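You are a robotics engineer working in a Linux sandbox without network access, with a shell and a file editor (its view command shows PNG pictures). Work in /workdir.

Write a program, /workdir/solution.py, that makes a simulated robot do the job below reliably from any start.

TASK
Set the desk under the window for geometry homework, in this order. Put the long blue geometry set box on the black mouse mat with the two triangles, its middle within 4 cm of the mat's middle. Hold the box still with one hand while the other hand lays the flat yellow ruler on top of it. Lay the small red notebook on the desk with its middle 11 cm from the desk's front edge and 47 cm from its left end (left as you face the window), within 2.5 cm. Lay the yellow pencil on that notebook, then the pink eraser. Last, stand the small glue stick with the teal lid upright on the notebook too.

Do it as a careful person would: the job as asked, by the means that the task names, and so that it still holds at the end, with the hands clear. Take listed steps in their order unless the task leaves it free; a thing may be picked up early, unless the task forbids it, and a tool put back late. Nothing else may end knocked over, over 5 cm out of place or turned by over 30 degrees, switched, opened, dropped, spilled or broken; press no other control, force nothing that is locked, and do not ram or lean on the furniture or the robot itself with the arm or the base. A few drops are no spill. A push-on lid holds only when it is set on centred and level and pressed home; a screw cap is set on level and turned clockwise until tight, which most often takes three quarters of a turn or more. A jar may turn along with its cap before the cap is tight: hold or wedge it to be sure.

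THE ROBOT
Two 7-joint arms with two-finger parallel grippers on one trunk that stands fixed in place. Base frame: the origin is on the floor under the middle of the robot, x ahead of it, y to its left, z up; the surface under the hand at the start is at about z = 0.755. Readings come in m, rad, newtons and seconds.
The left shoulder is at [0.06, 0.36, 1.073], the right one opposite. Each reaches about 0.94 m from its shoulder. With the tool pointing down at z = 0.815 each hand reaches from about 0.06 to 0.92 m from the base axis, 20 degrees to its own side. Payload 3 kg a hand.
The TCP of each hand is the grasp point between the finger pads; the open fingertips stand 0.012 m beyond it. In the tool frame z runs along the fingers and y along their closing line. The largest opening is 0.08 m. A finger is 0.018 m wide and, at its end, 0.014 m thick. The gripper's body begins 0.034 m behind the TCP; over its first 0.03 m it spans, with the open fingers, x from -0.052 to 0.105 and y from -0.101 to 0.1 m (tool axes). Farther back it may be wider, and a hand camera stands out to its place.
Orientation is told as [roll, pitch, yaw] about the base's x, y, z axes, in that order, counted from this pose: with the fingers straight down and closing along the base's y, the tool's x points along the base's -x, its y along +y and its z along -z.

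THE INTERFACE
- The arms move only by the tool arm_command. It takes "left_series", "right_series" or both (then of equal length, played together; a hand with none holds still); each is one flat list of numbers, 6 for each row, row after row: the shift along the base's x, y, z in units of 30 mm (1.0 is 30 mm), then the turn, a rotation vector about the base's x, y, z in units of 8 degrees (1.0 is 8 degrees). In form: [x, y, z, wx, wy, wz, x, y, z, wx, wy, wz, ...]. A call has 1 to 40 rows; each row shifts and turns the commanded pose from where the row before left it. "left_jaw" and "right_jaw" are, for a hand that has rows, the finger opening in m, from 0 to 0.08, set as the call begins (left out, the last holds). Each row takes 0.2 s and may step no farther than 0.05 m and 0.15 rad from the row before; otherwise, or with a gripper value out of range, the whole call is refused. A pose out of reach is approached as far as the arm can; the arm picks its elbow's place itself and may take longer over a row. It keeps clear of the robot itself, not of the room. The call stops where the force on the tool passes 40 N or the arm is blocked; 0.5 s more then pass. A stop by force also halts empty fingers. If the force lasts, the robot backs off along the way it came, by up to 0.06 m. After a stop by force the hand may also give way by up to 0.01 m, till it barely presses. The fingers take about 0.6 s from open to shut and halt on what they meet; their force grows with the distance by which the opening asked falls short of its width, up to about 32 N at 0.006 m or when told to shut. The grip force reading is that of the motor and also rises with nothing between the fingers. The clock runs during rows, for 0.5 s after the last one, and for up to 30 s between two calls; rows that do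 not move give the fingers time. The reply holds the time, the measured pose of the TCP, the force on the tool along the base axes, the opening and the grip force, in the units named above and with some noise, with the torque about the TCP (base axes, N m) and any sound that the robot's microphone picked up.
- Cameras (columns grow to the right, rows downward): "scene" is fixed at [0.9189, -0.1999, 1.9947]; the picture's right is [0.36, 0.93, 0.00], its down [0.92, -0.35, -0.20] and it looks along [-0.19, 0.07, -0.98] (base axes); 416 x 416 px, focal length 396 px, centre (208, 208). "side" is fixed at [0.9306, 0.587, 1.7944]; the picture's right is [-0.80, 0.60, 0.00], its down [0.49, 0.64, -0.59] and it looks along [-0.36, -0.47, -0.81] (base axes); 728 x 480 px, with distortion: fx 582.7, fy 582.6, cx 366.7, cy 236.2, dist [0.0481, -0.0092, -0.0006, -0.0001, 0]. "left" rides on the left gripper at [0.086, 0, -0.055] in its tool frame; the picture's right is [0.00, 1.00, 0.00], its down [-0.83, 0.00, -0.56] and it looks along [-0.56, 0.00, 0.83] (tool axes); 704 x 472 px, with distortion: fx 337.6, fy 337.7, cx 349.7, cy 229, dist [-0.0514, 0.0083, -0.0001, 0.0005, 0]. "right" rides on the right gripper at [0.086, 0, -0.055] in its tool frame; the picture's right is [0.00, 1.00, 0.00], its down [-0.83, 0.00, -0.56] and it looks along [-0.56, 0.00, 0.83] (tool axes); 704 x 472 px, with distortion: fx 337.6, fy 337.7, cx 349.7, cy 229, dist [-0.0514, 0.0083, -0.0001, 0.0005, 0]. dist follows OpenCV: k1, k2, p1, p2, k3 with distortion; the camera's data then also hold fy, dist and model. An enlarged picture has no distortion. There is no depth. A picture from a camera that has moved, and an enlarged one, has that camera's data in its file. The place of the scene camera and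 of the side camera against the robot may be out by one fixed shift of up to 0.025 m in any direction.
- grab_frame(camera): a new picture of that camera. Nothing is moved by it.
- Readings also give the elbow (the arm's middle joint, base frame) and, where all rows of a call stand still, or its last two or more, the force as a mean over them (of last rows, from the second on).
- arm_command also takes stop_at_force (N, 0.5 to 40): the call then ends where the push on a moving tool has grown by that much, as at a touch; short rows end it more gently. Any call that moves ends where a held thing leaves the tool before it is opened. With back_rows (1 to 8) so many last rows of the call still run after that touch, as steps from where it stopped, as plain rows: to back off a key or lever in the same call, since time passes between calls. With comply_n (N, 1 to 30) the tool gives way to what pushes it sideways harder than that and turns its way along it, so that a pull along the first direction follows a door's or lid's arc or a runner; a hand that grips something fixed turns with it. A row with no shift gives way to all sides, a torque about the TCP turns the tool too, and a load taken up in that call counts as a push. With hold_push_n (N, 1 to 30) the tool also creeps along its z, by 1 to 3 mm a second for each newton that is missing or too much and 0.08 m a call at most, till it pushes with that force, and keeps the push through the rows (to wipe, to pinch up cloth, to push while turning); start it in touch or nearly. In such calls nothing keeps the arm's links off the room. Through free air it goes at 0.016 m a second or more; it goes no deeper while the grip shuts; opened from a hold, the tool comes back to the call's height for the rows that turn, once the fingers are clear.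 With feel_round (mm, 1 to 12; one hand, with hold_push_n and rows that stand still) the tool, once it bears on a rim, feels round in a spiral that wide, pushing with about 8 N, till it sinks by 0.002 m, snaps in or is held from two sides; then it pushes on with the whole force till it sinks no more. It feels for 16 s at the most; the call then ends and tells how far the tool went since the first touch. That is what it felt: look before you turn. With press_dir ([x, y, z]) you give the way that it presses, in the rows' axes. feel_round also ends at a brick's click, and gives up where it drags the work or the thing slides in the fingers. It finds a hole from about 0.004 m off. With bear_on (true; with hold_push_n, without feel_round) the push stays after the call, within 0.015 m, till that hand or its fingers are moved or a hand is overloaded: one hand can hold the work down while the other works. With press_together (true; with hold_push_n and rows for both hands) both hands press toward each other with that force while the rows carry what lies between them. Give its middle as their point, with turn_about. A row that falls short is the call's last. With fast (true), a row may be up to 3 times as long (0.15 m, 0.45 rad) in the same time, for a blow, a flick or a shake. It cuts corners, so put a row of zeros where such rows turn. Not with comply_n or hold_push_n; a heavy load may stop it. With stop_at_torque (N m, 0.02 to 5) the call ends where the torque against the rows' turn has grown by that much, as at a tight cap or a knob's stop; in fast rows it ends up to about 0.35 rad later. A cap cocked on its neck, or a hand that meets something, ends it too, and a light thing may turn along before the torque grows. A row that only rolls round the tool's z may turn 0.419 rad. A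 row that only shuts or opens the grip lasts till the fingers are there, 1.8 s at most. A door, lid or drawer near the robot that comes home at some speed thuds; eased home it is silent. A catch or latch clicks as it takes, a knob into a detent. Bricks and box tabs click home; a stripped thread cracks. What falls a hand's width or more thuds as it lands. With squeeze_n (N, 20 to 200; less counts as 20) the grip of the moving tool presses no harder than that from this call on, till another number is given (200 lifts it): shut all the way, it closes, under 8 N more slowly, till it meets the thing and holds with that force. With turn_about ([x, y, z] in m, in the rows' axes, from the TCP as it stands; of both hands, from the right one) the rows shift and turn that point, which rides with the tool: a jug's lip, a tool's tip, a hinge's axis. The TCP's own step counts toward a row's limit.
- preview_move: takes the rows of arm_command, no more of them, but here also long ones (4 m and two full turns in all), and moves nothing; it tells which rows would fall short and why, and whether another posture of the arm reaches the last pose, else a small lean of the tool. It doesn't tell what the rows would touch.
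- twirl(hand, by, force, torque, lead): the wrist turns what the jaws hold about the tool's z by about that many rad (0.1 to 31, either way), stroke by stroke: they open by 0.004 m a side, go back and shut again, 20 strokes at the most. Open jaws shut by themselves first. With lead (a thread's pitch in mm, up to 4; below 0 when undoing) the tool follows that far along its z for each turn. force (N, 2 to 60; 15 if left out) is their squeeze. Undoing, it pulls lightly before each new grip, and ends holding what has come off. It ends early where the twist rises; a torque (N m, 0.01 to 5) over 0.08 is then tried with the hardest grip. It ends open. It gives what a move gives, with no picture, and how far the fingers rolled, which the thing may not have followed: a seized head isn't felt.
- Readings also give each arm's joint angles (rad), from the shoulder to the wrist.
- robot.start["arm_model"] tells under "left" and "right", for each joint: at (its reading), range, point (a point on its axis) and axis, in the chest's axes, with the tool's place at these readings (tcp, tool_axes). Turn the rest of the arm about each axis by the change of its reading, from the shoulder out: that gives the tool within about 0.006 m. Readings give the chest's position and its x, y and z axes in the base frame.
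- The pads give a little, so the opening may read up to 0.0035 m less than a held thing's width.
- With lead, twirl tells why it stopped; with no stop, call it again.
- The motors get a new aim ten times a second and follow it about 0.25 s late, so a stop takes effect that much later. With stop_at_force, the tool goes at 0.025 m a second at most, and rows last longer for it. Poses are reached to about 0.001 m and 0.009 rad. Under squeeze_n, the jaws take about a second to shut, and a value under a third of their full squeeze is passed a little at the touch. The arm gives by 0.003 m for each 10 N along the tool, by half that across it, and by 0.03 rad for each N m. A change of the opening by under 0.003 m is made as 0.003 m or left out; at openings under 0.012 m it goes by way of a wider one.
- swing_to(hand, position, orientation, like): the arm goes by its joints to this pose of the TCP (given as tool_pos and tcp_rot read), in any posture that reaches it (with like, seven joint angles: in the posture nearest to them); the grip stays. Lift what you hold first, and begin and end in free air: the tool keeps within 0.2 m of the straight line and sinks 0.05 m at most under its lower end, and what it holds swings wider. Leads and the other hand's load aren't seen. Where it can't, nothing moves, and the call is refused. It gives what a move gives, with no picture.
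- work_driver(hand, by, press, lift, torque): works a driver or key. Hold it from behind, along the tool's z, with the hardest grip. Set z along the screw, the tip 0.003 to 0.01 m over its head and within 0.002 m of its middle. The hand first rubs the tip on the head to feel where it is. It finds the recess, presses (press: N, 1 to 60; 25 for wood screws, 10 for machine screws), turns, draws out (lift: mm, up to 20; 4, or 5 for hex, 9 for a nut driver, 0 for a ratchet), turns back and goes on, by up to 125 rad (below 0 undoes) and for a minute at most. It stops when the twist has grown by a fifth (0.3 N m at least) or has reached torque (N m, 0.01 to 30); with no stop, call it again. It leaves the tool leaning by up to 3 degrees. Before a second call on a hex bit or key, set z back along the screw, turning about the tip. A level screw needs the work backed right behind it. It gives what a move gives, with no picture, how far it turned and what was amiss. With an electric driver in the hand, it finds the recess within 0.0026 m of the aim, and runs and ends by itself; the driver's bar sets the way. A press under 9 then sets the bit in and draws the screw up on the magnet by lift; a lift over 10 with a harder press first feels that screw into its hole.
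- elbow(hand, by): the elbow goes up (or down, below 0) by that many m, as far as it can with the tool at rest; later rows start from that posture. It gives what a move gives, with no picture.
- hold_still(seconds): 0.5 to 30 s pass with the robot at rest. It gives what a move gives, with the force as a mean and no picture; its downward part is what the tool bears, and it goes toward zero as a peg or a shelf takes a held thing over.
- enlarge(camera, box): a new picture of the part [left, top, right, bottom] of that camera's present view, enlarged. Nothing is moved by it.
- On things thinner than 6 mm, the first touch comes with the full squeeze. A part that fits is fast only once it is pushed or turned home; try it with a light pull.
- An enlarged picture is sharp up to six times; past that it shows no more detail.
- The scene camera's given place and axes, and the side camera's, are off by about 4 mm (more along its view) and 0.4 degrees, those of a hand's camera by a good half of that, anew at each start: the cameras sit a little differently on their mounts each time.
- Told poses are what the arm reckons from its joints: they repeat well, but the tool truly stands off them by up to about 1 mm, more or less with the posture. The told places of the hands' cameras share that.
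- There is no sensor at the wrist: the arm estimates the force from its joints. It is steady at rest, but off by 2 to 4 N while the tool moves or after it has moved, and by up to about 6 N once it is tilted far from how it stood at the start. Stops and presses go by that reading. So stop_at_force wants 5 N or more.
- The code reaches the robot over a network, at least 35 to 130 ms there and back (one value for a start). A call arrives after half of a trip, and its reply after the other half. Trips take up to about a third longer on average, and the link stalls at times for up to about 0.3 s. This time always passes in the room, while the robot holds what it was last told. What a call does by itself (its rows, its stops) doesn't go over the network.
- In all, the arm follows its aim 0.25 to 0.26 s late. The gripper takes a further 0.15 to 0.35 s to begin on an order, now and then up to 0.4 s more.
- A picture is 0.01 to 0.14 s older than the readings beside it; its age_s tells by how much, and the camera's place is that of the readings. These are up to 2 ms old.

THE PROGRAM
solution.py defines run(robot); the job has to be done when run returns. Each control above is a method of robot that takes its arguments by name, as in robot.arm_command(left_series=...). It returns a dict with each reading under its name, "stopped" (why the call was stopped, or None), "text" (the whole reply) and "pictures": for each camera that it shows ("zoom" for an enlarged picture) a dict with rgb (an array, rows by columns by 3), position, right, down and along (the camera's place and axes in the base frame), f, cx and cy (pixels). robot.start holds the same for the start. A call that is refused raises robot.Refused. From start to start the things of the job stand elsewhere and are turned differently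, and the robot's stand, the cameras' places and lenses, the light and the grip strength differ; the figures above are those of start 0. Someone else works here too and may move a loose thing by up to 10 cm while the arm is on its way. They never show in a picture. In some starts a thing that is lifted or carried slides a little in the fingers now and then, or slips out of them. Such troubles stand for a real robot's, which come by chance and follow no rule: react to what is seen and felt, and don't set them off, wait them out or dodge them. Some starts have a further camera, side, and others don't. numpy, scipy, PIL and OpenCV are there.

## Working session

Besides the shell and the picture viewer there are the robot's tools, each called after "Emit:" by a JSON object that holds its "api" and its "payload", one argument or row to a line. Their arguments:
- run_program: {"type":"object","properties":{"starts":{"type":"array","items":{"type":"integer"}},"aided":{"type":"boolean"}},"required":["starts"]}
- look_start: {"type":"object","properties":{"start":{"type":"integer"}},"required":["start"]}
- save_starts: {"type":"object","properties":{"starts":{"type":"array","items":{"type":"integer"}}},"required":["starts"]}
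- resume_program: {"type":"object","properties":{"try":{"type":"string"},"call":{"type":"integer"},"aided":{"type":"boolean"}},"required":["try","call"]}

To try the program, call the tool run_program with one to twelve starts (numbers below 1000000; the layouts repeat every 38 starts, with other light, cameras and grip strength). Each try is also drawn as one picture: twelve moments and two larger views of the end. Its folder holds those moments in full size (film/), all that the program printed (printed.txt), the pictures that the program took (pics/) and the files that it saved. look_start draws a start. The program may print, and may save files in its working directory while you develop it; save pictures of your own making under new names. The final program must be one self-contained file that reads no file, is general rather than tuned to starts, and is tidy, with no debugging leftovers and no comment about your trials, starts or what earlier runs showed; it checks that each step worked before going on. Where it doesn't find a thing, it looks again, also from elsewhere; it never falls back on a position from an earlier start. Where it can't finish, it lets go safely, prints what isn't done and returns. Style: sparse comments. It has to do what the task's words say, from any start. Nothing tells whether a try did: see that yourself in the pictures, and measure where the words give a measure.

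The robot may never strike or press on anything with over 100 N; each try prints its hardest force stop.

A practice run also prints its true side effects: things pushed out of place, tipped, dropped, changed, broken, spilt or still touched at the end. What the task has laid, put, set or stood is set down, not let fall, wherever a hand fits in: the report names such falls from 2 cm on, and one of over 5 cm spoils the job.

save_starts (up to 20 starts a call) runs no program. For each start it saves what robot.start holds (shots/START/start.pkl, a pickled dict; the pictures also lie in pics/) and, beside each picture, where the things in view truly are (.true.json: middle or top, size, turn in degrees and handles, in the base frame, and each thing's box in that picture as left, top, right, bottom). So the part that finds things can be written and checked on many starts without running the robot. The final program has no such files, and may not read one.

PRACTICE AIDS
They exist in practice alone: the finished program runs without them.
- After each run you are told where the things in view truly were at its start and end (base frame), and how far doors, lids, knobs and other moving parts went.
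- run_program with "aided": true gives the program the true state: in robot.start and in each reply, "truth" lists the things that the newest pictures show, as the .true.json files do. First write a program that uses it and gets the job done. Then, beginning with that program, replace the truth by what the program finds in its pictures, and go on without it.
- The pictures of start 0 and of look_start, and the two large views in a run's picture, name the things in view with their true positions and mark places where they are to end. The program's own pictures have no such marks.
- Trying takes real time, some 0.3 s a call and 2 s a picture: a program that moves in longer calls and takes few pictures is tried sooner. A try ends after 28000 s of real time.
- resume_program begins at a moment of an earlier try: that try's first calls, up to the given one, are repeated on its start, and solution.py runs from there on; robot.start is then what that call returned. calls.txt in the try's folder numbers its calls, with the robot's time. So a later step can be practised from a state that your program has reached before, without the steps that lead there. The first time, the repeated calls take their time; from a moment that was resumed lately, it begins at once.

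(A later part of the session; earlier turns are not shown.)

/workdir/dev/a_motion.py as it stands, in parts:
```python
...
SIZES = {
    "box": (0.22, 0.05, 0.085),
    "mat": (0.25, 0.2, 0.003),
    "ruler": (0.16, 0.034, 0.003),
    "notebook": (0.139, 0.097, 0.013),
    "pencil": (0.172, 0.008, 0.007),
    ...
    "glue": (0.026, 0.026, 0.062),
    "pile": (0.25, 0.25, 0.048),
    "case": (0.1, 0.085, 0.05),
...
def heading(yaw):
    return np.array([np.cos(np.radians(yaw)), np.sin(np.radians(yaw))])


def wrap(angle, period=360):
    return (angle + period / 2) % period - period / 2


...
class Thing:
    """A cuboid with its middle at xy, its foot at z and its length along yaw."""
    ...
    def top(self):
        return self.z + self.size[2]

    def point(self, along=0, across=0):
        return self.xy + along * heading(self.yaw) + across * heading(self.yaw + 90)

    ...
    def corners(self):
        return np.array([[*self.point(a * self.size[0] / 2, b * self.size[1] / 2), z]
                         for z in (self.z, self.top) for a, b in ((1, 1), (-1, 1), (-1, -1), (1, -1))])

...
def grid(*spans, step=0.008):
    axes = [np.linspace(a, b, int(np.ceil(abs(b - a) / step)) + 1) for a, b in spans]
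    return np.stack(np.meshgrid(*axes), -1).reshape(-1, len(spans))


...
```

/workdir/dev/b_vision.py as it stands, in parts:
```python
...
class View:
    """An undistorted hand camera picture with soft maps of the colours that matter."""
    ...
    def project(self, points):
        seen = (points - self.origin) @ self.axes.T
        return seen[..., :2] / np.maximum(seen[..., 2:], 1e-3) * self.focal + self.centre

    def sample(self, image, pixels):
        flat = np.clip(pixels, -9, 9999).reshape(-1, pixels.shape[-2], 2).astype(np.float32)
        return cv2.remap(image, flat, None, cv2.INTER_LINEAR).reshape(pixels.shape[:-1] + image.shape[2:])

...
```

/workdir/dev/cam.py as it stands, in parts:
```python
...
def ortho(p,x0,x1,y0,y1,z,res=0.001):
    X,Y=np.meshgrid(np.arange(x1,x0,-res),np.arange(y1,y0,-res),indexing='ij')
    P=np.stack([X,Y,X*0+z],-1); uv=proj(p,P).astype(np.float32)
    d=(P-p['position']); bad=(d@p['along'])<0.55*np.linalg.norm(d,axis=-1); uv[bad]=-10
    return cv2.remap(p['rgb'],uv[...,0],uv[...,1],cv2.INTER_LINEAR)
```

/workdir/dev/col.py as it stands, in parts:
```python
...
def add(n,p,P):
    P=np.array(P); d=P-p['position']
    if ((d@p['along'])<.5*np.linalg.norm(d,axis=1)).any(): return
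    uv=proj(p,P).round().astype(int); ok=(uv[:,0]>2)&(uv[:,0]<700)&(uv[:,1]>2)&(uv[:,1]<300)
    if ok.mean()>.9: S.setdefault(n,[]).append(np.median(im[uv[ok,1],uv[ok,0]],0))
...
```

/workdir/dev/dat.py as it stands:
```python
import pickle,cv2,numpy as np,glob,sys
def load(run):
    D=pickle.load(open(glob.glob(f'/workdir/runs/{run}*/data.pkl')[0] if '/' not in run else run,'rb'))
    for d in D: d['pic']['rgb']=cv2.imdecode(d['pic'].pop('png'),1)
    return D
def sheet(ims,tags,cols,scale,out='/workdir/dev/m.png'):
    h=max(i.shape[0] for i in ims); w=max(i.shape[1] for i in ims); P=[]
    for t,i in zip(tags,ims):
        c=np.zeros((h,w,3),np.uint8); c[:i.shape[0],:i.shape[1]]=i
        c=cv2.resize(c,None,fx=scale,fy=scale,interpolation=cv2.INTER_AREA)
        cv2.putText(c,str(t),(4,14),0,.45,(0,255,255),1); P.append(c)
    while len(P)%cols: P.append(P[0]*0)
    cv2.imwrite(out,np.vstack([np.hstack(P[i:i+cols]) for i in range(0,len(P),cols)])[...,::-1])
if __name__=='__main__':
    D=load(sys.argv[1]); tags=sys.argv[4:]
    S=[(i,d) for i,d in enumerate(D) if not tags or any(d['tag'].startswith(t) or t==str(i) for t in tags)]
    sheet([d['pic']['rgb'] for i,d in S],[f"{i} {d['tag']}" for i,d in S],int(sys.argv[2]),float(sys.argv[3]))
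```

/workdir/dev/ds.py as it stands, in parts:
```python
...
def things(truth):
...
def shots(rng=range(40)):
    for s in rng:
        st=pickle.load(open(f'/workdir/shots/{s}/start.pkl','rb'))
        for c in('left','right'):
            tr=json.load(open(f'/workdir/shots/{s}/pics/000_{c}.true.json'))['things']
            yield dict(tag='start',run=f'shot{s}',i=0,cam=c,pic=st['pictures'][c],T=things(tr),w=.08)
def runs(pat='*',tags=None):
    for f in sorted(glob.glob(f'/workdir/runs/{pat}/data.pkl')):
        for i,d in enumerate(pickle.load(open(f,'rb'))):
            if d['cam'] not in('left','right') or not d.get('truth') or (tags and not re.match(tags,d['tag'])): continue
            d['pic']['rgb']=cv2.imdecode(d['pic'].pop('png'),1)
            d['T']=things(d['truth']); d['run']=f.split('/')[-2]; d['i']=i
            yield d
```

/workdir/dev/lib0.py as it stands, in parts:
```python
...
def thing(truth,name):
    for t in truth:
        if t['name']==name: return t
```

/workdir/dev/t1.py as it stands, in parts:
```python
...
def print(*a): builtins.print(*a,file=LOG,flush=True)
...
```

View /workdir/dev/bad_eraser.png

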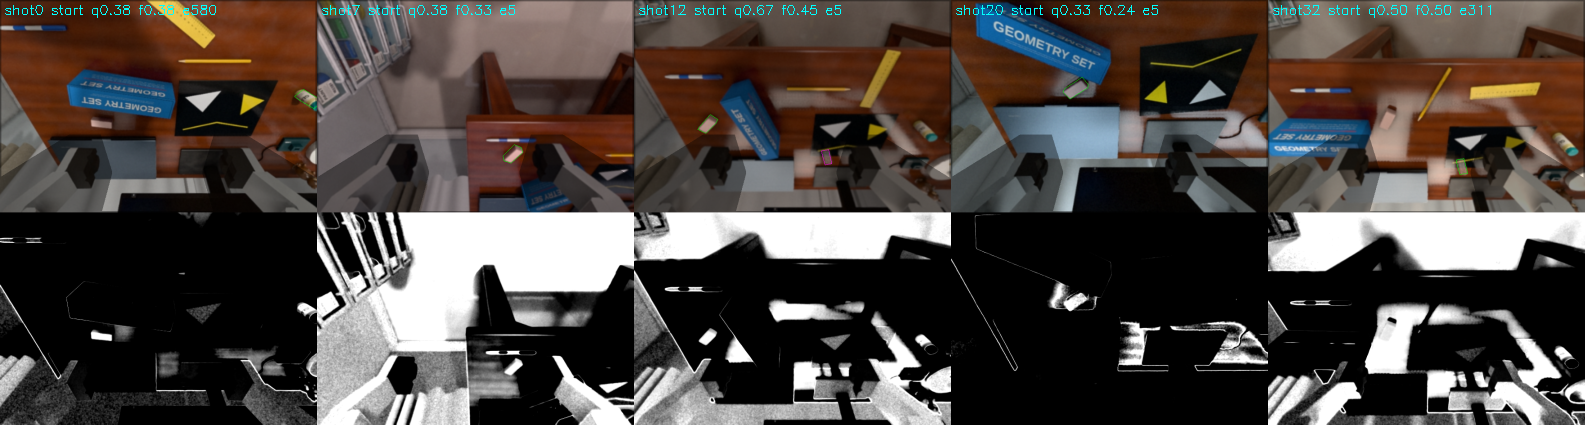

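View /workdir/dev/bad_notebook.png

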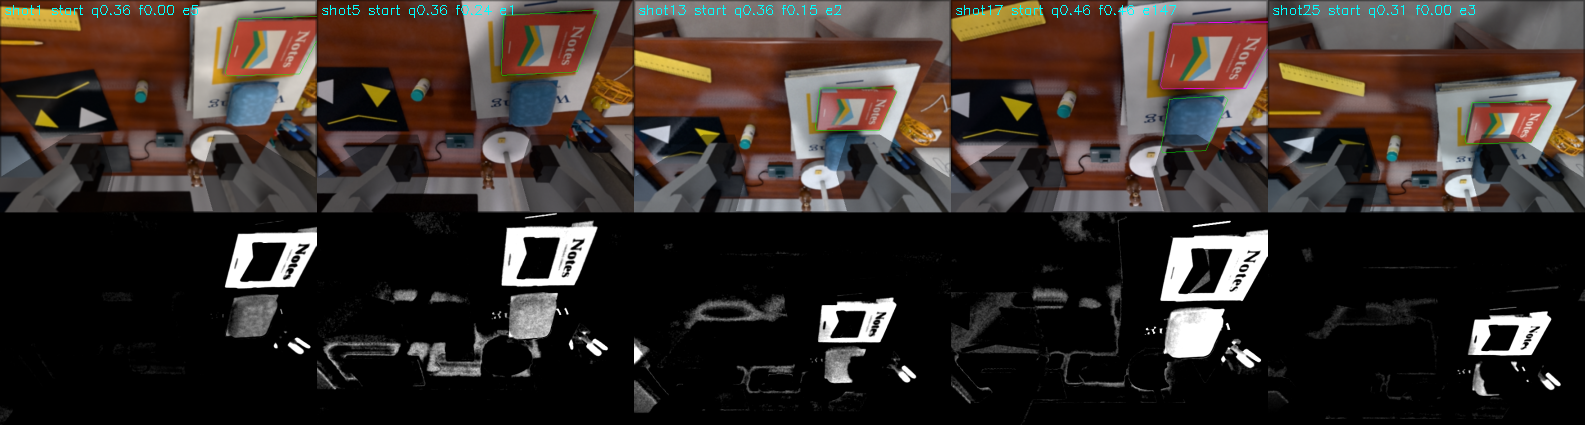

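View /workdir/dev/bad_pencil.png

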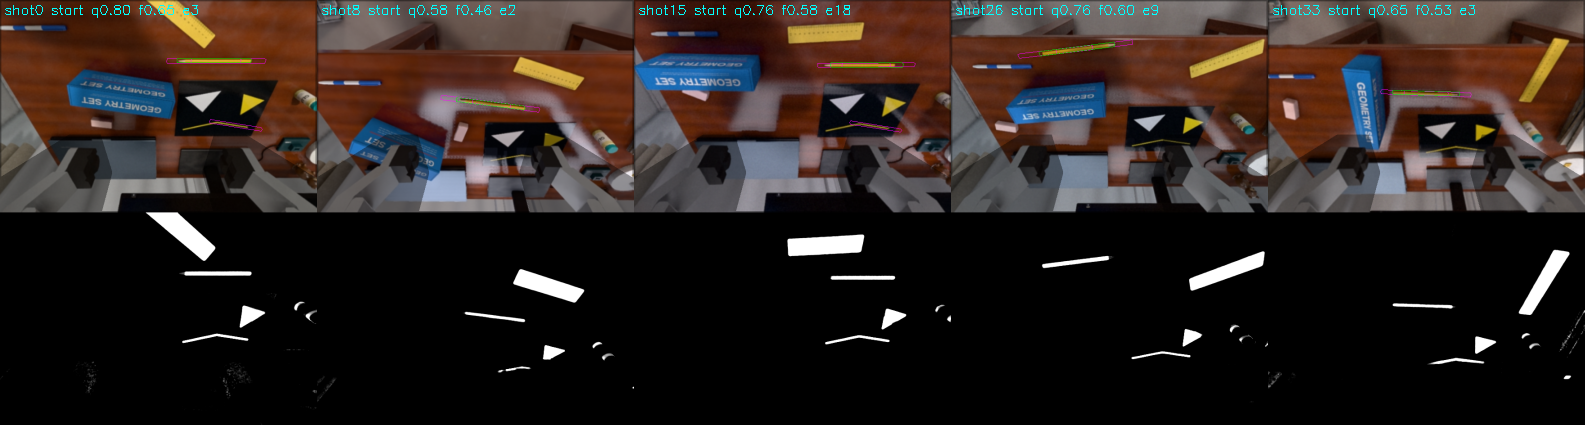

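```bash
cd /workdir/dev; cat > o1.py <<'E'
import ds,cam,numpy as np,cv2
ims=[];tags=[]
for d in ds.runs(tags='s1'):
    if d['cam']!='left': continue
    k=d['T']['desk']
    im=cam.ortho(d['pic'],k[0]-.4,k[0]+.1,k[1]+.2,k[1]+.7,.755,.001).copy()
    for p in [(410,0,410,15),(0,110,15,110)]:
        cv2.line(im,(p[1],p[0]),(p[3],p[2]),(0,255,0),1)
    ims.append(im);tags.append(d['run']); print(d['run'],k,d['T']['pile'].xy-k,d['T']['pile'].yaw)
ds.sheet(ims[:6],tags,3,1)
E
python o1.py; python - <<'E'
import json
t=json.load(open('/workdir/shots/0/pics/000_scene.true.json'))['things']
for x in t:
    if x['name'] in('window desk','workbook','notebook','earphone case','glue stick','pencil') or 'book' in x['name']: print(x)
E
```

```text
006_start10 [ 0.84 -0.1 ] [-0.141  0.413] -83.0
007_start0 [ 0.74 -0.05] [-0.141  0.413] -83.0
007_start1 [ 0.74 -0.05] [-0.141  0.413] -83.0
007_start2 [ 0.84 -0.05] [-0.141  0.413] -83.0
007_start20 [ 0.59 -0.05] [-0.141  0.413] -83.0
007_start4 [ 0.79 -0.05] [-0.141  0.413] -83.0
007_start5 [ 0.79 -0.05] [-0.141  0.413] -83.0
{'name': 'notebook', 'centre': [0.56, 0.368, 0.81], 'size': [0.097, 0.139, 0.013], 'yaw': 1.0, 'tilt': 0, 'foot_top_z': [0.803, 0.816], 'box': [310, 97, 364, 135]}
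{'name': 'window desk', 'top': [0.74, -0.05, 0.755], 'size': [1.12, 0.56], 'yaw': -90.0}
{'name': 'pencil', 'centre': [0.57, -0.12, 0.758], 'size': [0.172, 0.008, 0.007], 'yaw': -90.0, 'tilt': 0, 'foot_top_z': [0.755, 0.762], 'box': [170, 165, 220, 184]}
{'name': 'glue stick', 'centre': [0.66, 0.13, 0.78], 'size': [0.026, 0.026, 0.051], 'yaw': -90.0, 'tilt': 0, 'foot_top_z': [0.755, 0.806], 'box': [273, 166, 284, 177]}
{'name': 'earphone case', 'centre': [0.67, 0.365, 0.828], 'size': [0.085, 0.1, 0.05], 'yaw': -85.0, 'tilt': 0, 'foot_top_z': [0.803, 0.853], 'box': [333, 123, 374, 162]}
{'name': 'workbook', 'centre': [0.599, 0.363, 0.798], 'size': [0.242, 0.238, 0.01], 'yaw': -83.0, 'tilt': 0, 'foot_top_z': [0.793, 0.803], 'box': [288, 94, 393, 176]}
{'name': 'workbook', 'centre': [0.597, 0.367, 0.789], 'size': [0.239, 0.234, 0.008], 'yaw': -84.0, 'tilt': 0, 'foot_top_z': [0.785, 0.793]}
{'name': 'workbook', 'centre': [0.602, 0.363, 0.781], 'size': [0.244, 0.234, 0.007], 'yaw': -90.0, 'tilt': 0, 'foot_top_z': [0.778, 0.785], 'box': [289, 108, 389, 175]}
{'name': 'workbook', 'centre': [0.6, 0.367, 0.774], 'size': [0.238, 0.234, 0.008], 'yaw': -86.0, 'tilt': 0, 'foot_top_z': [0.77, 0.778]}
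{'name': 'workbook', 'centre': [0.603, 0.365, 0.767], 'size': [0.244, 0.234, 0.006], 'yaw': -86.0, 'tilt': 0, 'foot_top_z': [0.763, 0.77], 'box': [288, 115, 366, 178]}
{'name': 'workbook', 'centre': [0.602, 0.364, 0.759], 'size': [0.243, 0.239, 0.008], 'yaw': -83.0, 'tilt': 0, 'foot_top_z': [0.755, 0.763], 'box': [286, 116, 369, 180]}
```

View /workdir/dev/m.png

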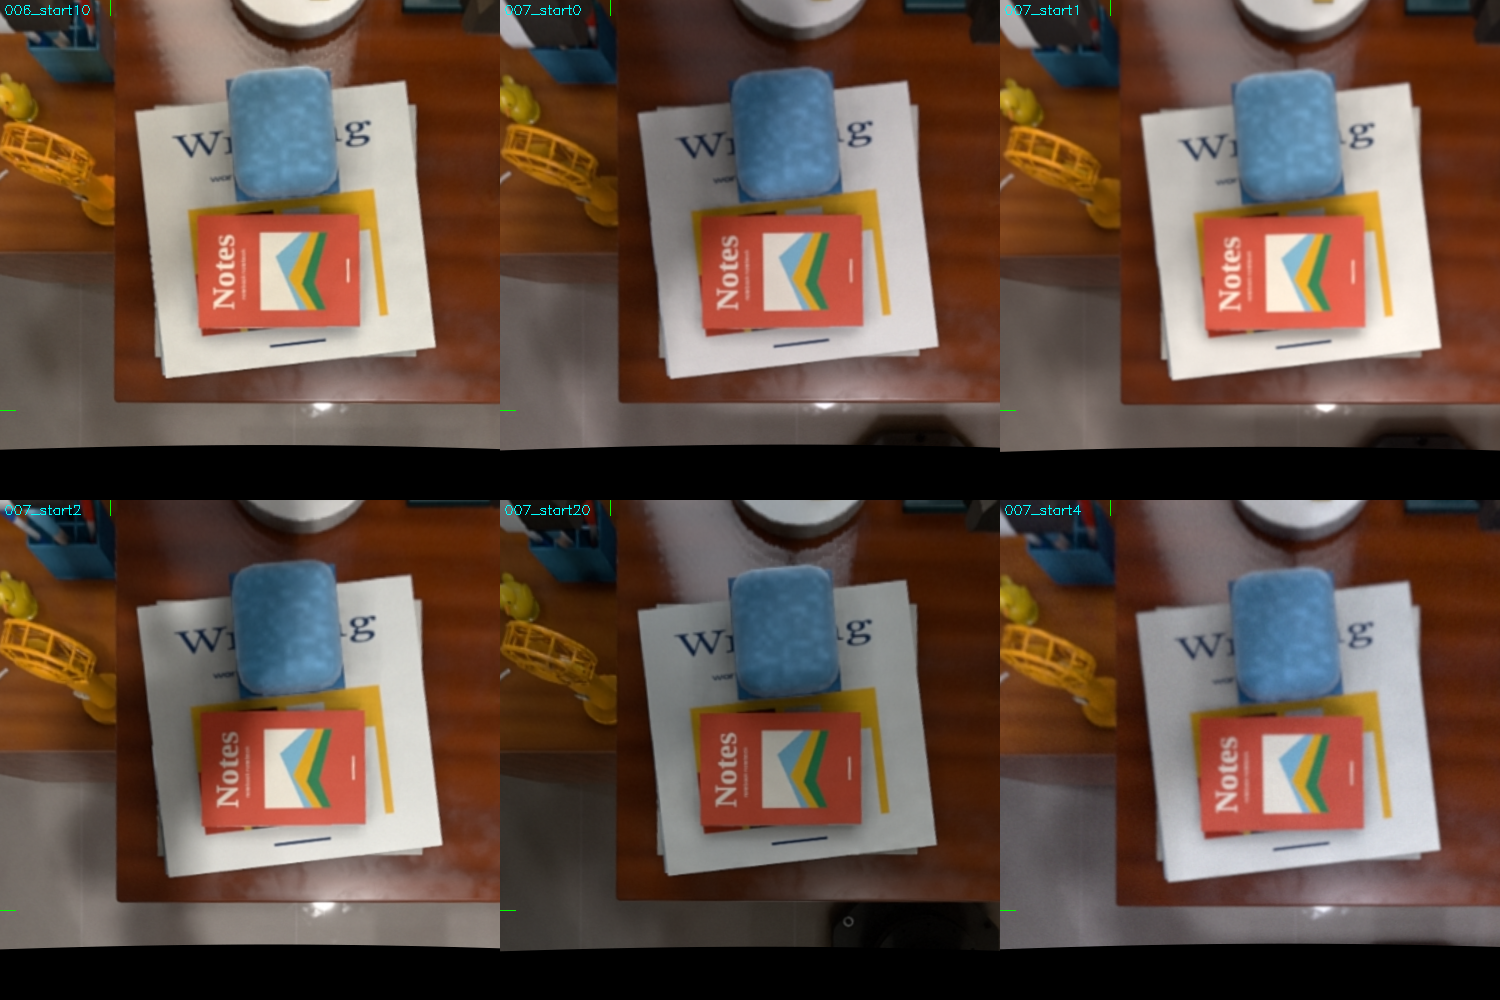

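```bash
cd /workdir/dev; cat > rel.py <<'E'
import json,numpy as np,ds
np.set_printoptions(suppress=True,precision=3,linewidth=200)
for s in range(38):
    T={}
    for c in('left','right','scene'):
        T.update(ds.things(json.load(open(f'/workdir/shots/{s}/pics/000_{c}.true.json'))['things']))
    k=T['desk']
    print(s,k,' '.join(f"{n[:3]} {T[n].xy[0]-k[0]:.2f},{T[n].xy[1]-k[1]:.2f},{(T[n].yaw)%180:.0f}" if n in T else n+' ?' for n in('box','ruler','pencil','eraser','mat')))
E
python rel.py; python dat.py 007_start5 4 .55 look_ near_
```

```text
0 [ 0.74 -0.05] box -0.11,-0.28,80 rul -0.26,-0.15,55 pen -0.17,-0.07,90 era 0.02,-0.36,81 mat -0.02,-0.02,90
1 [ 0.74 -0.05] box -0.09,-0.41,111 rul -0.23,-0.02,87 pen -0.18,-0.11,89 era -0.24,-0.19,41 mat -0.01,-0.04,98
2 [ 0.84 -0.05] box -0.03,-0.47,125 rul -0.24,-0.03,75 pen -0.17,-0.07,90 era -0.19,-0.43,46 mat -0.02,-0.02,90
3 [0.79 0.  ] box -0.02,-0.34,96 rul -0.26,0.05,89 pen -0.23,-0.14,120 era -0.17,-0.38,21 mat -0.02,-0.02,90
4 [ 0.79 -0.05] box -0.05,-0.27,76 rul -0.21,-0.04,95 pen -0.27,-0.07,93 era -0.18,-0.27,114 mat -0.02,-0.02,90
5 [ 0.79 -0.05] box -0.21,-0.26,33 rul -0.27,0.03,87 pen -0.07,-0.24,81 era -0.07,-0.41,159 mat -0.02,-0.02,90
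6 [ 0.79 -0.05] box -0.07,-0.44,119 rul -0.20,0.14,68 pen -0.03,-0.23,89 era -0.26,-0.20,28 mat 0.00,0.01,89
7 [ 0.84 -0.1 ] box -0.04,-0.29,132 rul -0.23,0.11,121 pen -0.17,-0.07,90 era -0.18,-0.45,150 mat -0.02,-0.02,90
8 [ 0.84 -0.05] box -0.05,-0.37,55 rul -0.26,-0.01,73 pen -0.18,-0.13,82 era -0.09,-0.21,161 mat -0.02,-0.02,90
9 [ 0.79 -0.1 ] box -0.10,-0.25,19 rul -0.25,-0.02,59 pen -0.17,-0.07,90 era -0.10,-0.42,51 mat -0.02,-0.02,90
10 [ 0.84 -0.1 ] box -0.09,-0.43,9 rul -0.24,-0.03,90 pen -0.19,-0.08,87 era -0.25,-0.28,77 mat -0.02,-0.02,90
11 [ 0.74 -0.05] box -0.14,-0.26,90 rul -0.17,-0.03,113 pen -0.22,-0.27,82 era -0.17,-0.48,62 mat -0.02,-0.02,90
12 [0.79 0.  ] box -0.12,-0.31,19 rul -0.23,0.01,172 pen -0.21,-0.14,90 era -0.09,-0.47,134 mat -0.02,-0.02,90
13 [ 0.79 -0.1 ] box -0.05,-0.29,29 rul -0.25,0.04,75 pen -0.24,-0.12,175 era -0.27,-0.18,179 mat -0.02,-0.02,90
14 [0.79 0.  ] box -0.03,-0.32,55 rul -0.27,0.04,93 pen -0.22,-0.08,176 era -0.26,-0.29,122 mat -0.02,-0.02,90
15 [ 0.74 -0.05] box -0.17,-0.42,89 rul -0.24,-0.16,93 pen -0.17,-0.07,90 era -0.10,-0.48,62 mat -0.02,-0.02,90
16 [ 0.79 -0.1 ] box -0.03,-0.46,70 rul -0.25,0.11,45 pen -0.07,-0.25,161 era -0.19,-0.41,93 mat 0.00,-0.03,98
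17 [ 0.79 -0.1 ] box -0.03,-0.26,129 rul -0.22,0.08,101 pen -0.27,-0.17,109 era -0.01,-0.45,144 mat -0.02,-0.02,90
18 [ 0.74 -0.1 ] box -0.22,-0.25,16 rul -0.23,-0.03,100 pen -0.02,-0.25,147 era -0.13,-0.49,61 mat -0.02,-0.02,90
19 [ 0.79 -0.05] box -0.20,-0.24,90 rul -0.26,0.12,71 pen -0.07,-0.26,84 era 0.03,-0.27,3 mat -0.02,-0.02,90
20 [ 0.59 -0.05] box -0.09,-0.34,65 rul -0.19,0.08,28 pen -0.26,-0.26,64 era 0.03,-0.32,123 mat 0.02,-0.03,96
21 [ 0.74 -0.05] box -0.09,-0.45,108 rul -0.25,0.11,79 pen -0.20,-0.07,38 era -0.02,-0.22,89 mat -0.02,-0.02,90
22 [ 0.74 -0.1 ] box -0.07,-0.36,61 rul -0.27,-0.09,73 pen -0.15,-0.15,97 era -0.26,-0.31,167 mat 0.01,0.00,90
23 [0.79 0.  ] box -0.10,-0.24,171 rul -0.22,0.00,85 pen -0.17,-0.07,90 era -0.17,-0.45,59 mat -0.02,-0.02,90
24 [0.79 0.  ] box -0.14,-0.26,90 rul -0.21,0.11,47 pen -0.21,-0.25,75 era -0.04,-0.40,7 mat -0.02,-0.02,90
25 [ 0.79 -0.05] box -0.15,-0.44,105 rul -0.25,0.05,74 pen -0.17,-0.07,90 era -0.03,-0.46,76 mat -0.02,-0.02,90
26 [0.79 0.  ] box -0.16,-0.32,96 rul -0.26,0.07,114 pen -0.28,-0.27,97 era -0.05,-0.52,77 mat -0.02,-0.02,90
27 [ 0.74 -0.05] box -0.11,-0.30,109 rul -0.22,-0.23,78 pen -0.17,-0.07,90 era 0.00,-0.42,99 mat -0.02,-0.02,90
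28 [ 0.84 -0.1 ] box -0.08,-0.39,87 rul -0.26,-0.03,121 pen -0.17,-0.07,90 era -0.18,-0.40,117 mat -0.02,-0.02,90
29 [ 0.79 -0.1 ] box -0.15,-0.41,83 rul -0.22,0.12,169 pen -0.17,-0.07,90 era -0.00,-0.27,41 mat -0.02,-0.02,90
30 [0.74 0.  ] box -0.09,-0.47,164 rul -0.23,-0.09,108 pen -0.10,-0.30,175 era -0.00,-0.24,42 mat -0.02,-0.02,90
31 [ 0.79 -0.05] box -0.14,-0.22,168 rul -0.24,-0.01,99 pen -0.16,-0.07,105 era -0.12,-0.46,145 mat -0.02,-0.02,90
32 [ 0.79 -0.05] box -0.12,-0.48,88 rul -0.23,-0.02,94 pen -0.22,-0.20,154 era -0.15,-0.31,152 mat -0.02,-0.02,90
33 [ 0.84 -0.05] box -0.18,-0.26,174 rul -0.24,0.16,172 pen -0.19,-0.12,88 era -0.15,-0.49,159 mat -0.02,-0.02,90
34 [ 0.79 -0.05] box -0.10,-0.22,1 rul -0.28,-0.12,80 pen -0.18,-0.06,97 era -0.07,-0.32,49 mat -0.02,-0.02,90
35 [ 0.79 -0.05] box -0.10,-0.49,99 rul -0.23,0.07,1 pen -0.17,-0.07,90 era -0.23,-0.36,179 mat -0.02,-0.02,90
36 [ 0.79 -0.05] box -0.14,-0.29,70 rul -0.21,0.12,14 pen -0.17,-0.07,90 era -0.01,-0.48,109 mat 0.00,0.01,82
37 [ 0.79 -0.1 ] box -0.07,-0.20,176 rul -0.20,-0.00,101 pen -0.22,-0.19,91 era -0.07,-0.49,155 mat -0.02,-0.02,90
```

View /workdir/dev/m.png

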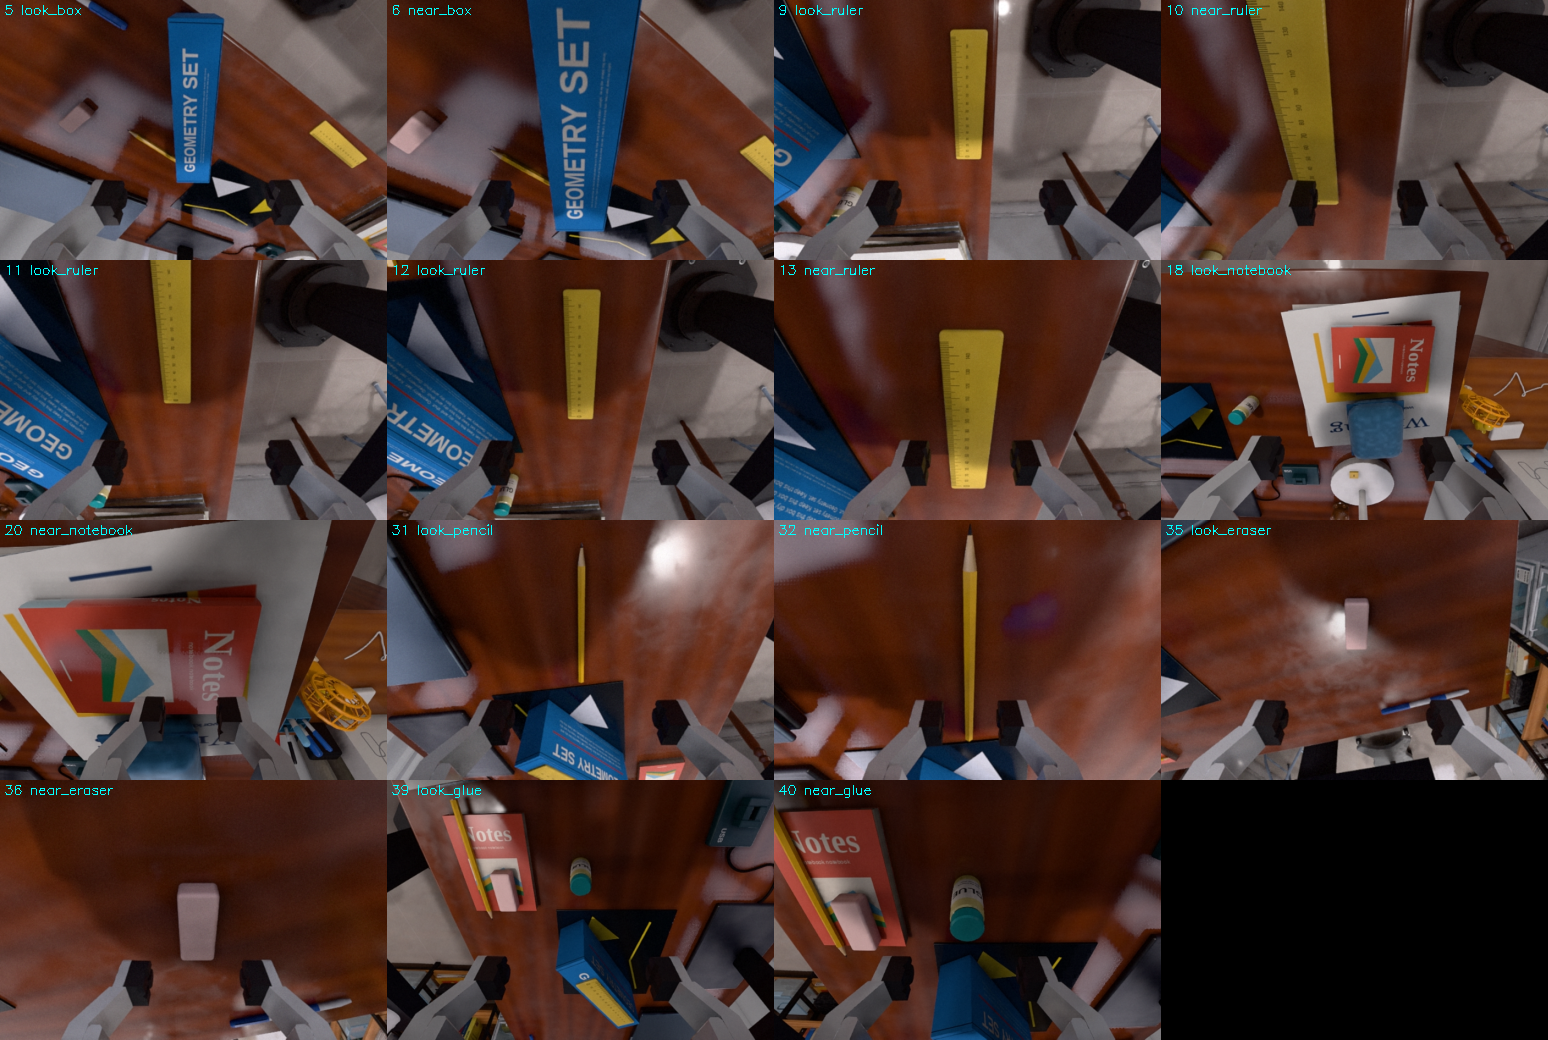

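```bash
cd /workdir/dev; cat > px.py <<'E'
exec(open('a_motion.py').read()+open('b_vision.py').read())
import ds
from itertools import chain
np.set_printoptions(suppress=True,precision=2,linewidth=200)
R={}
for d in chain(ds.shots(),ds.runs(tags='s1|s2|look|after|near')):
    T=d['T']; v=None
    for n in('eraser','notebook','glue','pile','case','mat'):
        if n not in T or not T[n].seen or T[n].tilt: continue
        v=v or View(d['pic'],d['w']); t=T[n]
        loc={'eraser':[(0,0),(.015,0),(-.015,0)],'notebook':[(.064,0),(-.064,.03),(0,.043),(0,-.043)],'glue':[(0,0)],'pile':[(.11,.11),(-.11,.11),(.11,-.11),(-.11,-.11),(.11,0),(-.11,0)],'case':[(0,0),(.02,.02),(-.02,-.02)],'mat':[(.11,.09),(-.11,.09),(.11,-.09),(-.11,-.09)]}[n]
        P=np.array([[*t.point(*l),t.top] for l in loc]); uv=v.project(P)
        ok=v.sample(v.free,uv)>.99
        if not ok.any(): continue
        c=v.sample(v.rgb,uv)[ok]; c=np.median(c,0); h=cv2.cvtColor(c[None,None].astype(np.float32),cv2.COLOR_RGB2HSV)[0,0]
        R.setdefault(n,[]).append([wrap(h[0]) if n in('eraser','notebook') else h[0],h[1],h[2],(c[0]-c[1])/c[0],(c[1]-c[2])/c[0]])
for n,r in R.items(): print(n,len(r)); print(np.percentile(r,[0,5,25,50,75,95,100],axis=0).T)
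E
python px.py
```

```text
notebook 39
[[ 5.03  5.88  7.29  8.47 10.02 11.78 12.06]
 [ 0.63  0.64  0.7   0.73  0.76  0.81  0.87]
 [ 0.43  0.45  0.57  0.62  0.67  0.78  0.79]
 [ 0.56  0.56  0.6   0.63  0.64  0.68  0.71]
 [ 0.05  0.06  0.09  0.1   0.13  0.16  0.16]]
glue 53
[[172.63 177.17 180.79 183.3  184.22 186.19 189.45]
 [  0.31   0.43   0.76   0.85   0.88   0.94   0.96]
 [  0.27   0.34   0.45   0.52   0.58   0.64   0.68]
 [-19.6  -15.7   -6.72  -5.27  -3.01  -0.72  -0.45]
 [ -1.64  -1.04  -0.42  -0.17  -0.07   0.07   0.12]]
pile 46
[[  0.    12.88  34.34 134.66 216.79 347.59 357.93]
 [  0.01   0.02   0.03   0.04   0.07   0.1    0.14]
 [  0.32   0.52   0.62   0.7    0.8    0.9    0.99]
 [ -0.07  -0.04  -0.02   0.01   0.03   0.05   0.08]
 [ -0.08  -0.03  -0.02   0.01   0.04   0.06   0.09]]
case 32
[[200.71 201.34 204.89 206.56 208.03 209.76 212.27]
 [  0.38   0.38   0.44   0.47   0.52   0.59   0.6 ]
 [  0.37   0.38   0.48   0.54   0.62   0.72   0.79]
 [ -0.83  -0.81  -0.61  -0.49  -0.42  -0.37  -0.34]
 [ -0.67  -0.64  -0.48  -0.41  -0.34  -0.24  -0.21]]
mat 78
[[  3.01  30.05 201.3  219.09 241.02 315.3  359.15]
 [  0.01   0.03   0.09   0.17   0.39   0.65   0.84]
 [  0.02   0.03   0.06   0.11   0.28   0.5    0.67]
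 [ -2.76  -0.75  -0.23  -0.02   0.03   0.09   0.43]
 [ -2.56  -1.27  -0.34  -0.11  -0.01   0.09   0.2 ]]
eraser 38
[[-25.84 -14.04  -0.58   3.12   7.73  17.23  21.91]
 [  0.06   0.13   0.15   0.17   0.21   0.26   0.28]
 [  0.51   0.57   0.7    0.82   0.89   0.98   1.  ]
 [  0.06   0.12   0.15   0.17   0.18   0.2    0.22]
 [ -0.04  -0.03  -0.     0.01   0.02   0.06   0.08]]
```

```bash
cd /workdir/dev; cp b_vision.py b_vision_old.py; cp a_motion.py a_motion_old.py
python - <<'E'
s=open('a_motion.py').read()
s=s.replace('''    "pile": (0.25, 0.25, 0.048),''','''    "pile": (0.244, 0.24, 0.048),''')
s=s.replace('''        return np.array([[*self.point(a * self.size[0] / 2, b * self.size[1] / 2), z]
                         for z in (self.z, self.top) for a, b in ((1, 1), (-1, 1), (-1, -1), (1, -1))])''',
'''        plan = heading(np.arange(0, 360, 30)).T if self.size[0] == self.size[1] else np.array([(1, 1), (-1, 1), (-1, -1), (1, -1)])
        return np.array([[*self.point(*corner), z] for z in (self.z, self.top) for corner in plan * self.size[:2] / 2])''')
open('a_motion.py','w').write(s)
E
cat > b_vision.py <<'E'


# For each thing: its colour, the size of the part at its top that has it, and the least fit that counts.
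FACES = {
    "box": ("blue", SIZES["box"], 0.45),
    "mat": ("black", SIZES["mat"], 0.35),
    "ruler": ("yellow", SIZES["ruler"], 0.55),
    "notebook": ("red", (0.139, 0.097, 0.001), 0.4),
    "pencil": ("yellow", (0.156, 0.008, 0.005), 0.5),
    "eraser": ("pink", (0.058, 0.024, 0.016), 0.3),
    "glue": ("teal", (0.026, 0.026, 0.011), 0.4),
    "pile": ("white", SIZES["pile"], 0.35),
    "case": ("pale blue", (0.094, 0.08, 0.045), 0.35),
}


def ramp(values, zero, one):
    return np.clip((values - zero) / (one - zero), 0, 1)


def face_of(thing):
    size = FACES[thing.name][1]
    return replace(thing, z=thing.top - size[2], size=size)


class View:
    """An undistorted hand camera picture with soft maps of the colours that matter."""

    def __init__(self, picture, opening):
        self.origin = np.array(picture["position"])
        self.axes = np.array([picture["right"], picture["down"], picture["along"]])
        self.focal = picture["f"]
        self.centre = np.array([picture["cx"], picture["cy"]])
        lens = np.array([[self.focal, 0, self.centre[0]], [0, self.focal, self.centre[1]], [0, 0, 1]])
        told = lens.copy()
        told[1, 1] = picture.get("fy", self.focal)
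        rgb = cv2.undistort(picture["rgb"], told, np.array(picture.get("dist", [0.0] * 5), float), None, lens)
        self.rgb = cv2.GaussianBlur(rgb.astype(np.float32) / 255, (0, 0), 0.8)
        self.free = self.free_of_fingers(opening)
        self.maps = self.colour_maps()

    def free_of_fingers(self, opening):
        free = np.ones(self.rgb.shape[:2], np.uint8)
        camera_axes = np.array([[0, 1, 0], [-0.826, 0, -0.563], [-0.563, 0, 0.826]])
        outline = np.array([(x, y, z) for x in (-0.03, 0.012) for y, z in
                            ((-0.002, 0.015), (0.017, 0.015), (-0.002, -0.014), (0.02, -0.05), (0.05, -0.03))])
        for side in (1, -1):
            points = ((outline + [0, opening / 2, 0]) * [1, side, 1] - [0.086, 0, -0.055]) @ camera_axes.T
            pixels = points[:, :2] / points[:, 2:] * self.focal + self.centre
            cv2.fillConvexPoly(free, cv2.convexHull(pixels.astype(np.int32)), 0)
        return cv2.erode(free, np.ones((7, 7)), borderValue=0).astype(np.float32)

    def colour_maps(self):
        hue, sat, value = cv2.split(cv2.cvtColor(self.rgb, cv2.COLOR_RGB2HSV))
        red, green, blue = cv2.split(self.rgb)
        lit = ramp(value, 0.06, 0.14)

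        def tint(middle, half, least):
            return ramp(np.abs(wrap(hue - middle)), half + 4, half - 4) * ramp(sat, least - 0.1, least + 0.1) * lit

        wood = (np.abs(hue - 18) < 10) & (sat > 0.5) & (value > 0.1)
        wood_hue, wood_value = (np.median(hue[wood]), np.median(value[wood])) if wood.sum() > 2000 else (18, 0.35)
        redder_than_wood = (red - green) - np.abs(green - blue) * (60 / max(wood_hue, 15) - 1)
        rosy = np.minimum(red - green, red - green - (green - blue)) / (red + 0.02)
        return {
            "blue": tint(208, 14, 0.6) * ramp(value, 0.12, 0.24),
            "pale blue": tint(207, 14, 0.28),
            "yellow": tint(47, 15, 0.38),
            "teal": tint(182, 14, 0.5),
            "red": ramp(redder_than_wood / wood_value, 0.1, 0.4) * ramp(sat, 0.35, 0.5) * ramp(value / wood_value, 0.6, 1),
            "pink": ramp(sat, 0.5, 0.3) * ramp(rosy, 0.01, 0.07) * ramp(value / wood_value, 0.4, 1.0),
            "black": ramp(red - blue, 0.09, 0.03) * ramp(value, 0.6, 0.35),
            "white": ramp(sat, 0.4, 0.2) * ramp(value / wood_value, 0.5, 1.0),
            "wood": tint(12, 18, 0.33),
        }

    def project(self, points):
        seen = (points - self.origin) @ self.axes.T
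        return seen[..., :2] / np.maximum(seen[..., 2:], 1e-3) * self.focal + self.centre

    def sample(self, image, pixels):
        flat = np.clip(pixels, -9, 9999).reshape(-1, pixels.shape[-2], 2).astype(np.float32)
        return cv2.remap(image, flat, None, cv2.INTER_LINEAR).reshape(pixels.shape[:-1] + image.shape[2:])

    def from_above(self, colour, xs, ys, z):
        """A colour map on a level grid, and where that grid is in sight."""
        pixels = self.project(np.stack(np.broadcast_arrays(xs[:, None], ys, z), -1))
        return self.sample(self.maps[colour], pixels), self.sample(self.free, pixels)

    def outline(self, face):
        """Points along a silhouette, their outward directions in the picture, and which of four sides they are on."""
        corners = face.corners()
        pixels = self.project(corners)
        hull = cv2.convexHull(pixels.astype(np.float32), returnPoints=False).ravel()
        points, normals = [], []
        for i, j in zip(hull, np.roll(hull, -1)):
            along = pixels[j] - pixels[i]
            length = np.linalg.norm(along)
            normal = np.array([along[1], -along[0]]) / max(length, 1e-6)
            normal *= np.sign(normal @ (pixels[i] - pixels.mean(axis=0)))
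            count = int(min(1.5 * np.sqrt(length), length / 2, 45)) + 1
            points.extend(np.linspace(corners[i], corners[j], count + 2)[1:-1])
            normals += [normal] * count
        local = face.local(np.array(points)[:, :2]) / face.size[:2]
        return np.array(points), np.array(normals), np.argmax(np.c_[local, -local], axis=1)

    def contrast(self, colour, pixels, normals, reach):
        offsets = np.array([0.35, 0.7, 1])[:, None, None] * reach * normals
        inner, outer = pixels[..., None, :, :] - offsets, pixels[..., None, :, :] + offsets
        free = (self.sample(self.free, inner) * self.sample(self.free, outer)).min(axis=-2)
        step = self.sample(self.maps[colour], inner) - self.sample(self.maps[colour], outer)
        return step.mean(axis=-2) * free, free

    def fit(self, thing, in_sight=0.7):
        """The thing shifted and turned onto its outline in the picture, and how well that fits (0 to 1)."""
        colour, face = FACES[thing.name][0], face_of(thing)
        trials = grid(*[(-2, 2)] * 3, step=1)
        scale = self.focal / np.linalg.norm(np.r_[face.xy, face.top] - self.origin)
        step = np.clip(face.size[1] / 5, 0.003, 0.008)
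        while step > 0.0003:
            points, normals, _ = self.outline(face)
            reach = np.clip(1.5 * step * scale, 2.5, max(0.8 * face.size[1] * scale, 2.5))
            turns = trials[:, 2:] * min(step / (0.4 * face.size[0]), 0.2)
            flat = (points[:, :2] - face.xy) @ [1, 1j] * np.exp(1j * turns)
            xy = np.stack([flat.real, flat.imag], -1) + face.xy + trials[:, None, :2] * step
            pixels = self.project(np.dstack([xy, np.broadcast_to(points[:, 2], flat.shape)]))
            contrast, free = self.contrast(colour, pixels, normals, reach)
            best = np.argmax((contrast + 0.3 * (1 - free)).mean(axis=1) - 1e-4 * np.abs(trials).sum(axis=1))
            face = replace(face, xy=face.xy + trials[best, :2] * step, yaw=face.yaw + np.degrees(turns[best, 0]))
            step *= 0.65
        points, normals, sides = self.outline(face)
        reach = np.clip(min(0.005, 0.7 * face.size[1]) * scale, 3, 9)
        contrast, free = self.contrast(colour, self.project(points), normals, reach)
        quality = 0.0
        if free.mean() >= in_sight:
            by_side = np.bincount(sides, contrast) / np.maximum(np.bincount(sides, free), 1e-6)
            quality = 0.7 * contrast.sum() / free.sum() + 0.3 * by_side[np.bincount(sides, free) > 1.5].min()
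        return replace(thing, xy=face.xy, yaw=face.yaw), quality

    def candidates(self, thing, area, count=4):
        """Places within area (x0, x1, y0, y1) where the thing's colour has the rim of its top."""
        colour, face = FACES[thing.name][0], face_of(thing)
        cell = float(np.clip(face.size[1] / 12, 0.002, 0.005))
        radius = int((np.hypot(*face.size[:2]) / 2 + 4 * cell) / cell)
        xs, ys = (np.arange(low - radius * cell, high + radius * cell, cell) for low, high in (area[:2], area[2:]))
        shown, free = self.from_above(colour, xs, ys, face.top)
        shown = (shown - 0.5) * free
        spots = np.dstack(np.mgrid[-radius:radius + 1, -radius:radius + 1]) * cell
        yaws = np.arange(0, 180, np.clip(np.degrees(5 * cell / face.size[0]), 3, 30))
        scores = []
        for yaw in yaws:
            out = (np.abs(replace(face, xy=np.zeros(2), yaw=yaw).local(spots)) - np.array(face.size[:2]) / 2).max(axis=-1)
            inner, outer = (out < 0) & (out > -3 * cell), (out > 0) & (out < 3 * cell)
            scores.append(cv2.filter2D(shown, -1, inner / inner.sum() - outer / outer.sum()))
        score = np.max(scores, axis=0) * np.outer((xs > area[0]) & (xs < area[1]), (ys > area[2]) & (ys < area[3]))
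        found = []
        while len(found) < count and score.max() > 0.15:
            i, j = np.unravel_index(score.argmax(), score.shape)
            found.append(replace(thing, xy=np.array([xs[i], ys[j]]), yaw=yaws[np.argmax([s[i, j] for s in scores])]))
            score[np.hypot(xs[:, None] - xs[i], ys - ys[j]) < 0.02 + face.size[0] / 3] = 0
        return found
E
cat > ev.py <<'E'
import sys,time
exec(open('a_motion.py').read()+open('b_vision.py').read())
import ds
from itertools import chain
def draw(v,fits):
    im=(v.rgb*255*(.6+.4*v.free[...,None])).astype(np.uint8).copy()
    for t,c in fits: cv2.polylines(im,[cv2.convexHull(v.project(face_of(t).corners()).clip(-3000,3000).astype(np.int32))],True,c,1)
    return im
if __name__=='__main__':
  np.set_printoptions(suppress=True,precision=2,linewidth=200)
  pat=sys.argv[1]
  for name in sys.argv[2:]:
    R={}; bad=[]; t0=time.time(); rng=np.random.default_rng(0); cnt=0
    for d in chain(ds.shots() if pat=='*' else [],ds.runs(pat)):
        T=d['T']
        if name not in T or T[name].tilt or not T[name].seen or d['w']<.02 or d['tag'].startswith(('held','hold','scoop','tilt','open','lower','s0')): continue
        t=Thing(name,T[name].xy,T[name].yaw,T[name].z,SIZES[name])
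        near=d['tag'].startswith('near')
        if near and name not in d['tag']: continue
        v=View(d['pic'],d['w']); vis=v.sample(v.free,v.project(v.outline(face_of(t))[0])).mean()
        if vis<(.3 if near else .85): continue
        k=T['desk']; area=(k[0]-.33,k[0]+.12,k[1]-.6,k[1]+.27)
        if t.z>.76 or name in('pile',): area=(t.xy[0]-.12,t.xy[0]+.12,t.xy[1]-.12,t.xy[1]+.12)
        if near: F=[v.fit(replace(t,xy=t.xy+rng.uniform(-.003,.003,2),yaw=t.yaw+rng.uniform(-2,2)),.3)]
        else: F=[v.fit(c) for c in v.candidates(t,area)]
        F.sort(key=lambda f:-f[1]); cnt+=1
        if not F: F=[(replace(t,xy=t.xy+1),0)]
        f,q=F[0]; e=t.local(f.xy); ey=wrap(f.yaw-t.yaw,90 if name in('pile','case') else 180)*(name!='glue')
        fq=max([x[1] for x in F if np.linalg.norm(x[0].xy-t.xy)>.03],default=0)
        kind='near' if near else 'look' if d['tag'].startswith('look_'+name) else 'other'
        R.setdefault(kind,[]).append((e[0]*1e3,e[1]*1e3,ey,q,fq))
        if abs(e[0])>.014 or abs(e[1])>.008 or abs(ey)>5 or q<FACES[name][2] or fq>FACES[name][2]:
            m=np.dstack([v.maps[FACES[name][0]]*255]*3).astype(np.uint8)
            bad.append((np.vstack([draw(v,[(x[0],(255,0,255)) for x in F[1:] if x[1]>FACES[name][2]]+[(f,(0,255,0))]),m]),f"{d['run'][-7:]} {d['tag']} q{q:.2f} f{fq:.2f} e{np.linalg.norm(e)*1e3:.0f}"))
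    print(name,cnt,'bad',len(bad),'sec %.2f'%((time.time()-t0)/max(cnt,1)))
    for k,r in R.items():
        r=np.array(r); print('  ',k,len(r),'err50/90/max',*np.percentile(np.abs(r[:,:3]),[50,90,100],axis=0).T.round(1),'q',np.percentile(r[:,3],[0,10,50]),'false',np.percentile(r[:,4],[50,90,100]))
    if bad: bad=bad[::max(1,len(bad)//5)][:5]; ds.sheet([b[0] for b in bad],[b[1] for b in bad],5,.45,f'bad_{name}.png')
E
python - <<'E'
s=open('/workdir/dev/ds.py').read()
s=s.replace("""        for i,d in enumerate(pickle.load(open(f,'rb'))):
""","""        D=pickle.load(open(f,'rb')); k=[things(d['truth']).get('desk') for d in D if d.get('truth')]; k=[x for x in k if x is not None]
        for i,d in enumerate(D):
""").replace("d['T']=things(d['truth']);","d['T']=things(d['truth']); d['T']['desk']=k[0];")
s=s.replace("""            yield dict(tag='start',run=f'shot{s}',i=0,cam=c,pic=st['pictures'][c],T=things(tr),w=.08)""","""            T=things(tr); T['desk']=things(json.load(open(f'/workdir/shots/{s}/pics/000_scene.true.json'))['things'])['desk']
            yield dict(tag='start',run=f'shot{s}',i=0,cam=c,pic=st['pictures'][c],T=T,w=.08)""")
open('/workdir/dev/ds.py','w').write(s)
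E
export OMP_NUM_THREADS=1; (python ev.py '*' box mat ruler notebook pile > e1.txt 2>&1 &  python ev.py '*' pencil eraser glue case > e2.txt 2>&1; wait); cat e1.txt e2.txt
```

```text
box 26 bad 3 sec 0.31
   other 26 err50/90/max [ 1.5  4.2 21.5] [2.3 3.6 7.8] [0.4 1.2 1.5] q [0.35 0.64 0.91] false [0.24 0.35 0.71]
mat 21 bad 0 sec 0.37
   other 21 err50/90/max [2.3 5.  8.5] [1.7 4.1 5. ] [0.2 0.4 0.6] q [0.36 0.52 0.71] false [0.27 0.31 0.34]
ruler 30 bad 0 sec 0.40
   other 30 err50/90/max [1.6 4.1 6. ] [1.7 3.7 4.6] [0.3 0.6 0.8] q [0.8  0.85 0.96] false [0.35 0.44 0.54]
notebook 30 bad 0 sec 0.19
   other 30 err50/90/max [2.2 4.5 6.6] [1.6 3.2 6.5] [0.4 0.8 1.7] q [0.41 0.59 0.8 ] false [0.21 0.3  0.31]
pile 19 bad 9 sec 0.37
   other 19 err50/90/max [2.  4.6 5.7] [ 6.7 11.8 15.9] [0.4 0.8 0.9] q [0.35 0.4  0.46] false [0.23 0.27 0.28]
pencil 35 bad 7 sec 0.57
   other 35 err50/90/max [  9.3  17.4 235.6] [  1.8   7.3 255.2] [ 0.3  1.1 16. ] q [0.43 0.65 0.8 ] false [0.43 0.46 0.91]
eraser 35 bad 30 sec 0.32
   other 35 err50/90/max [  2.9   8.9 109.5] [  1.6  41.  211.8] [ 0.6  3.  47.5] q [0.32 0.39 0.89] false [0.35 0.48 0.64]
glue 51 bad 16 sec 0.20
   other 51 err50/90/max [1.5 3.1 4.4] [2.4 7.  9.2] [0. 0. 0.] q [0.25 0.32 0.63] false [0.15 0.33 0.56]
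case 20 bad 15 sec 0.26
   other 20 err50/90/max [ 2.5  8.3 11.1] [ 6.1  8.9 11.2] [0.5 1.8 1.9] q [0.26 0.28 0.31] false [0.15 0.18 0.19]
```

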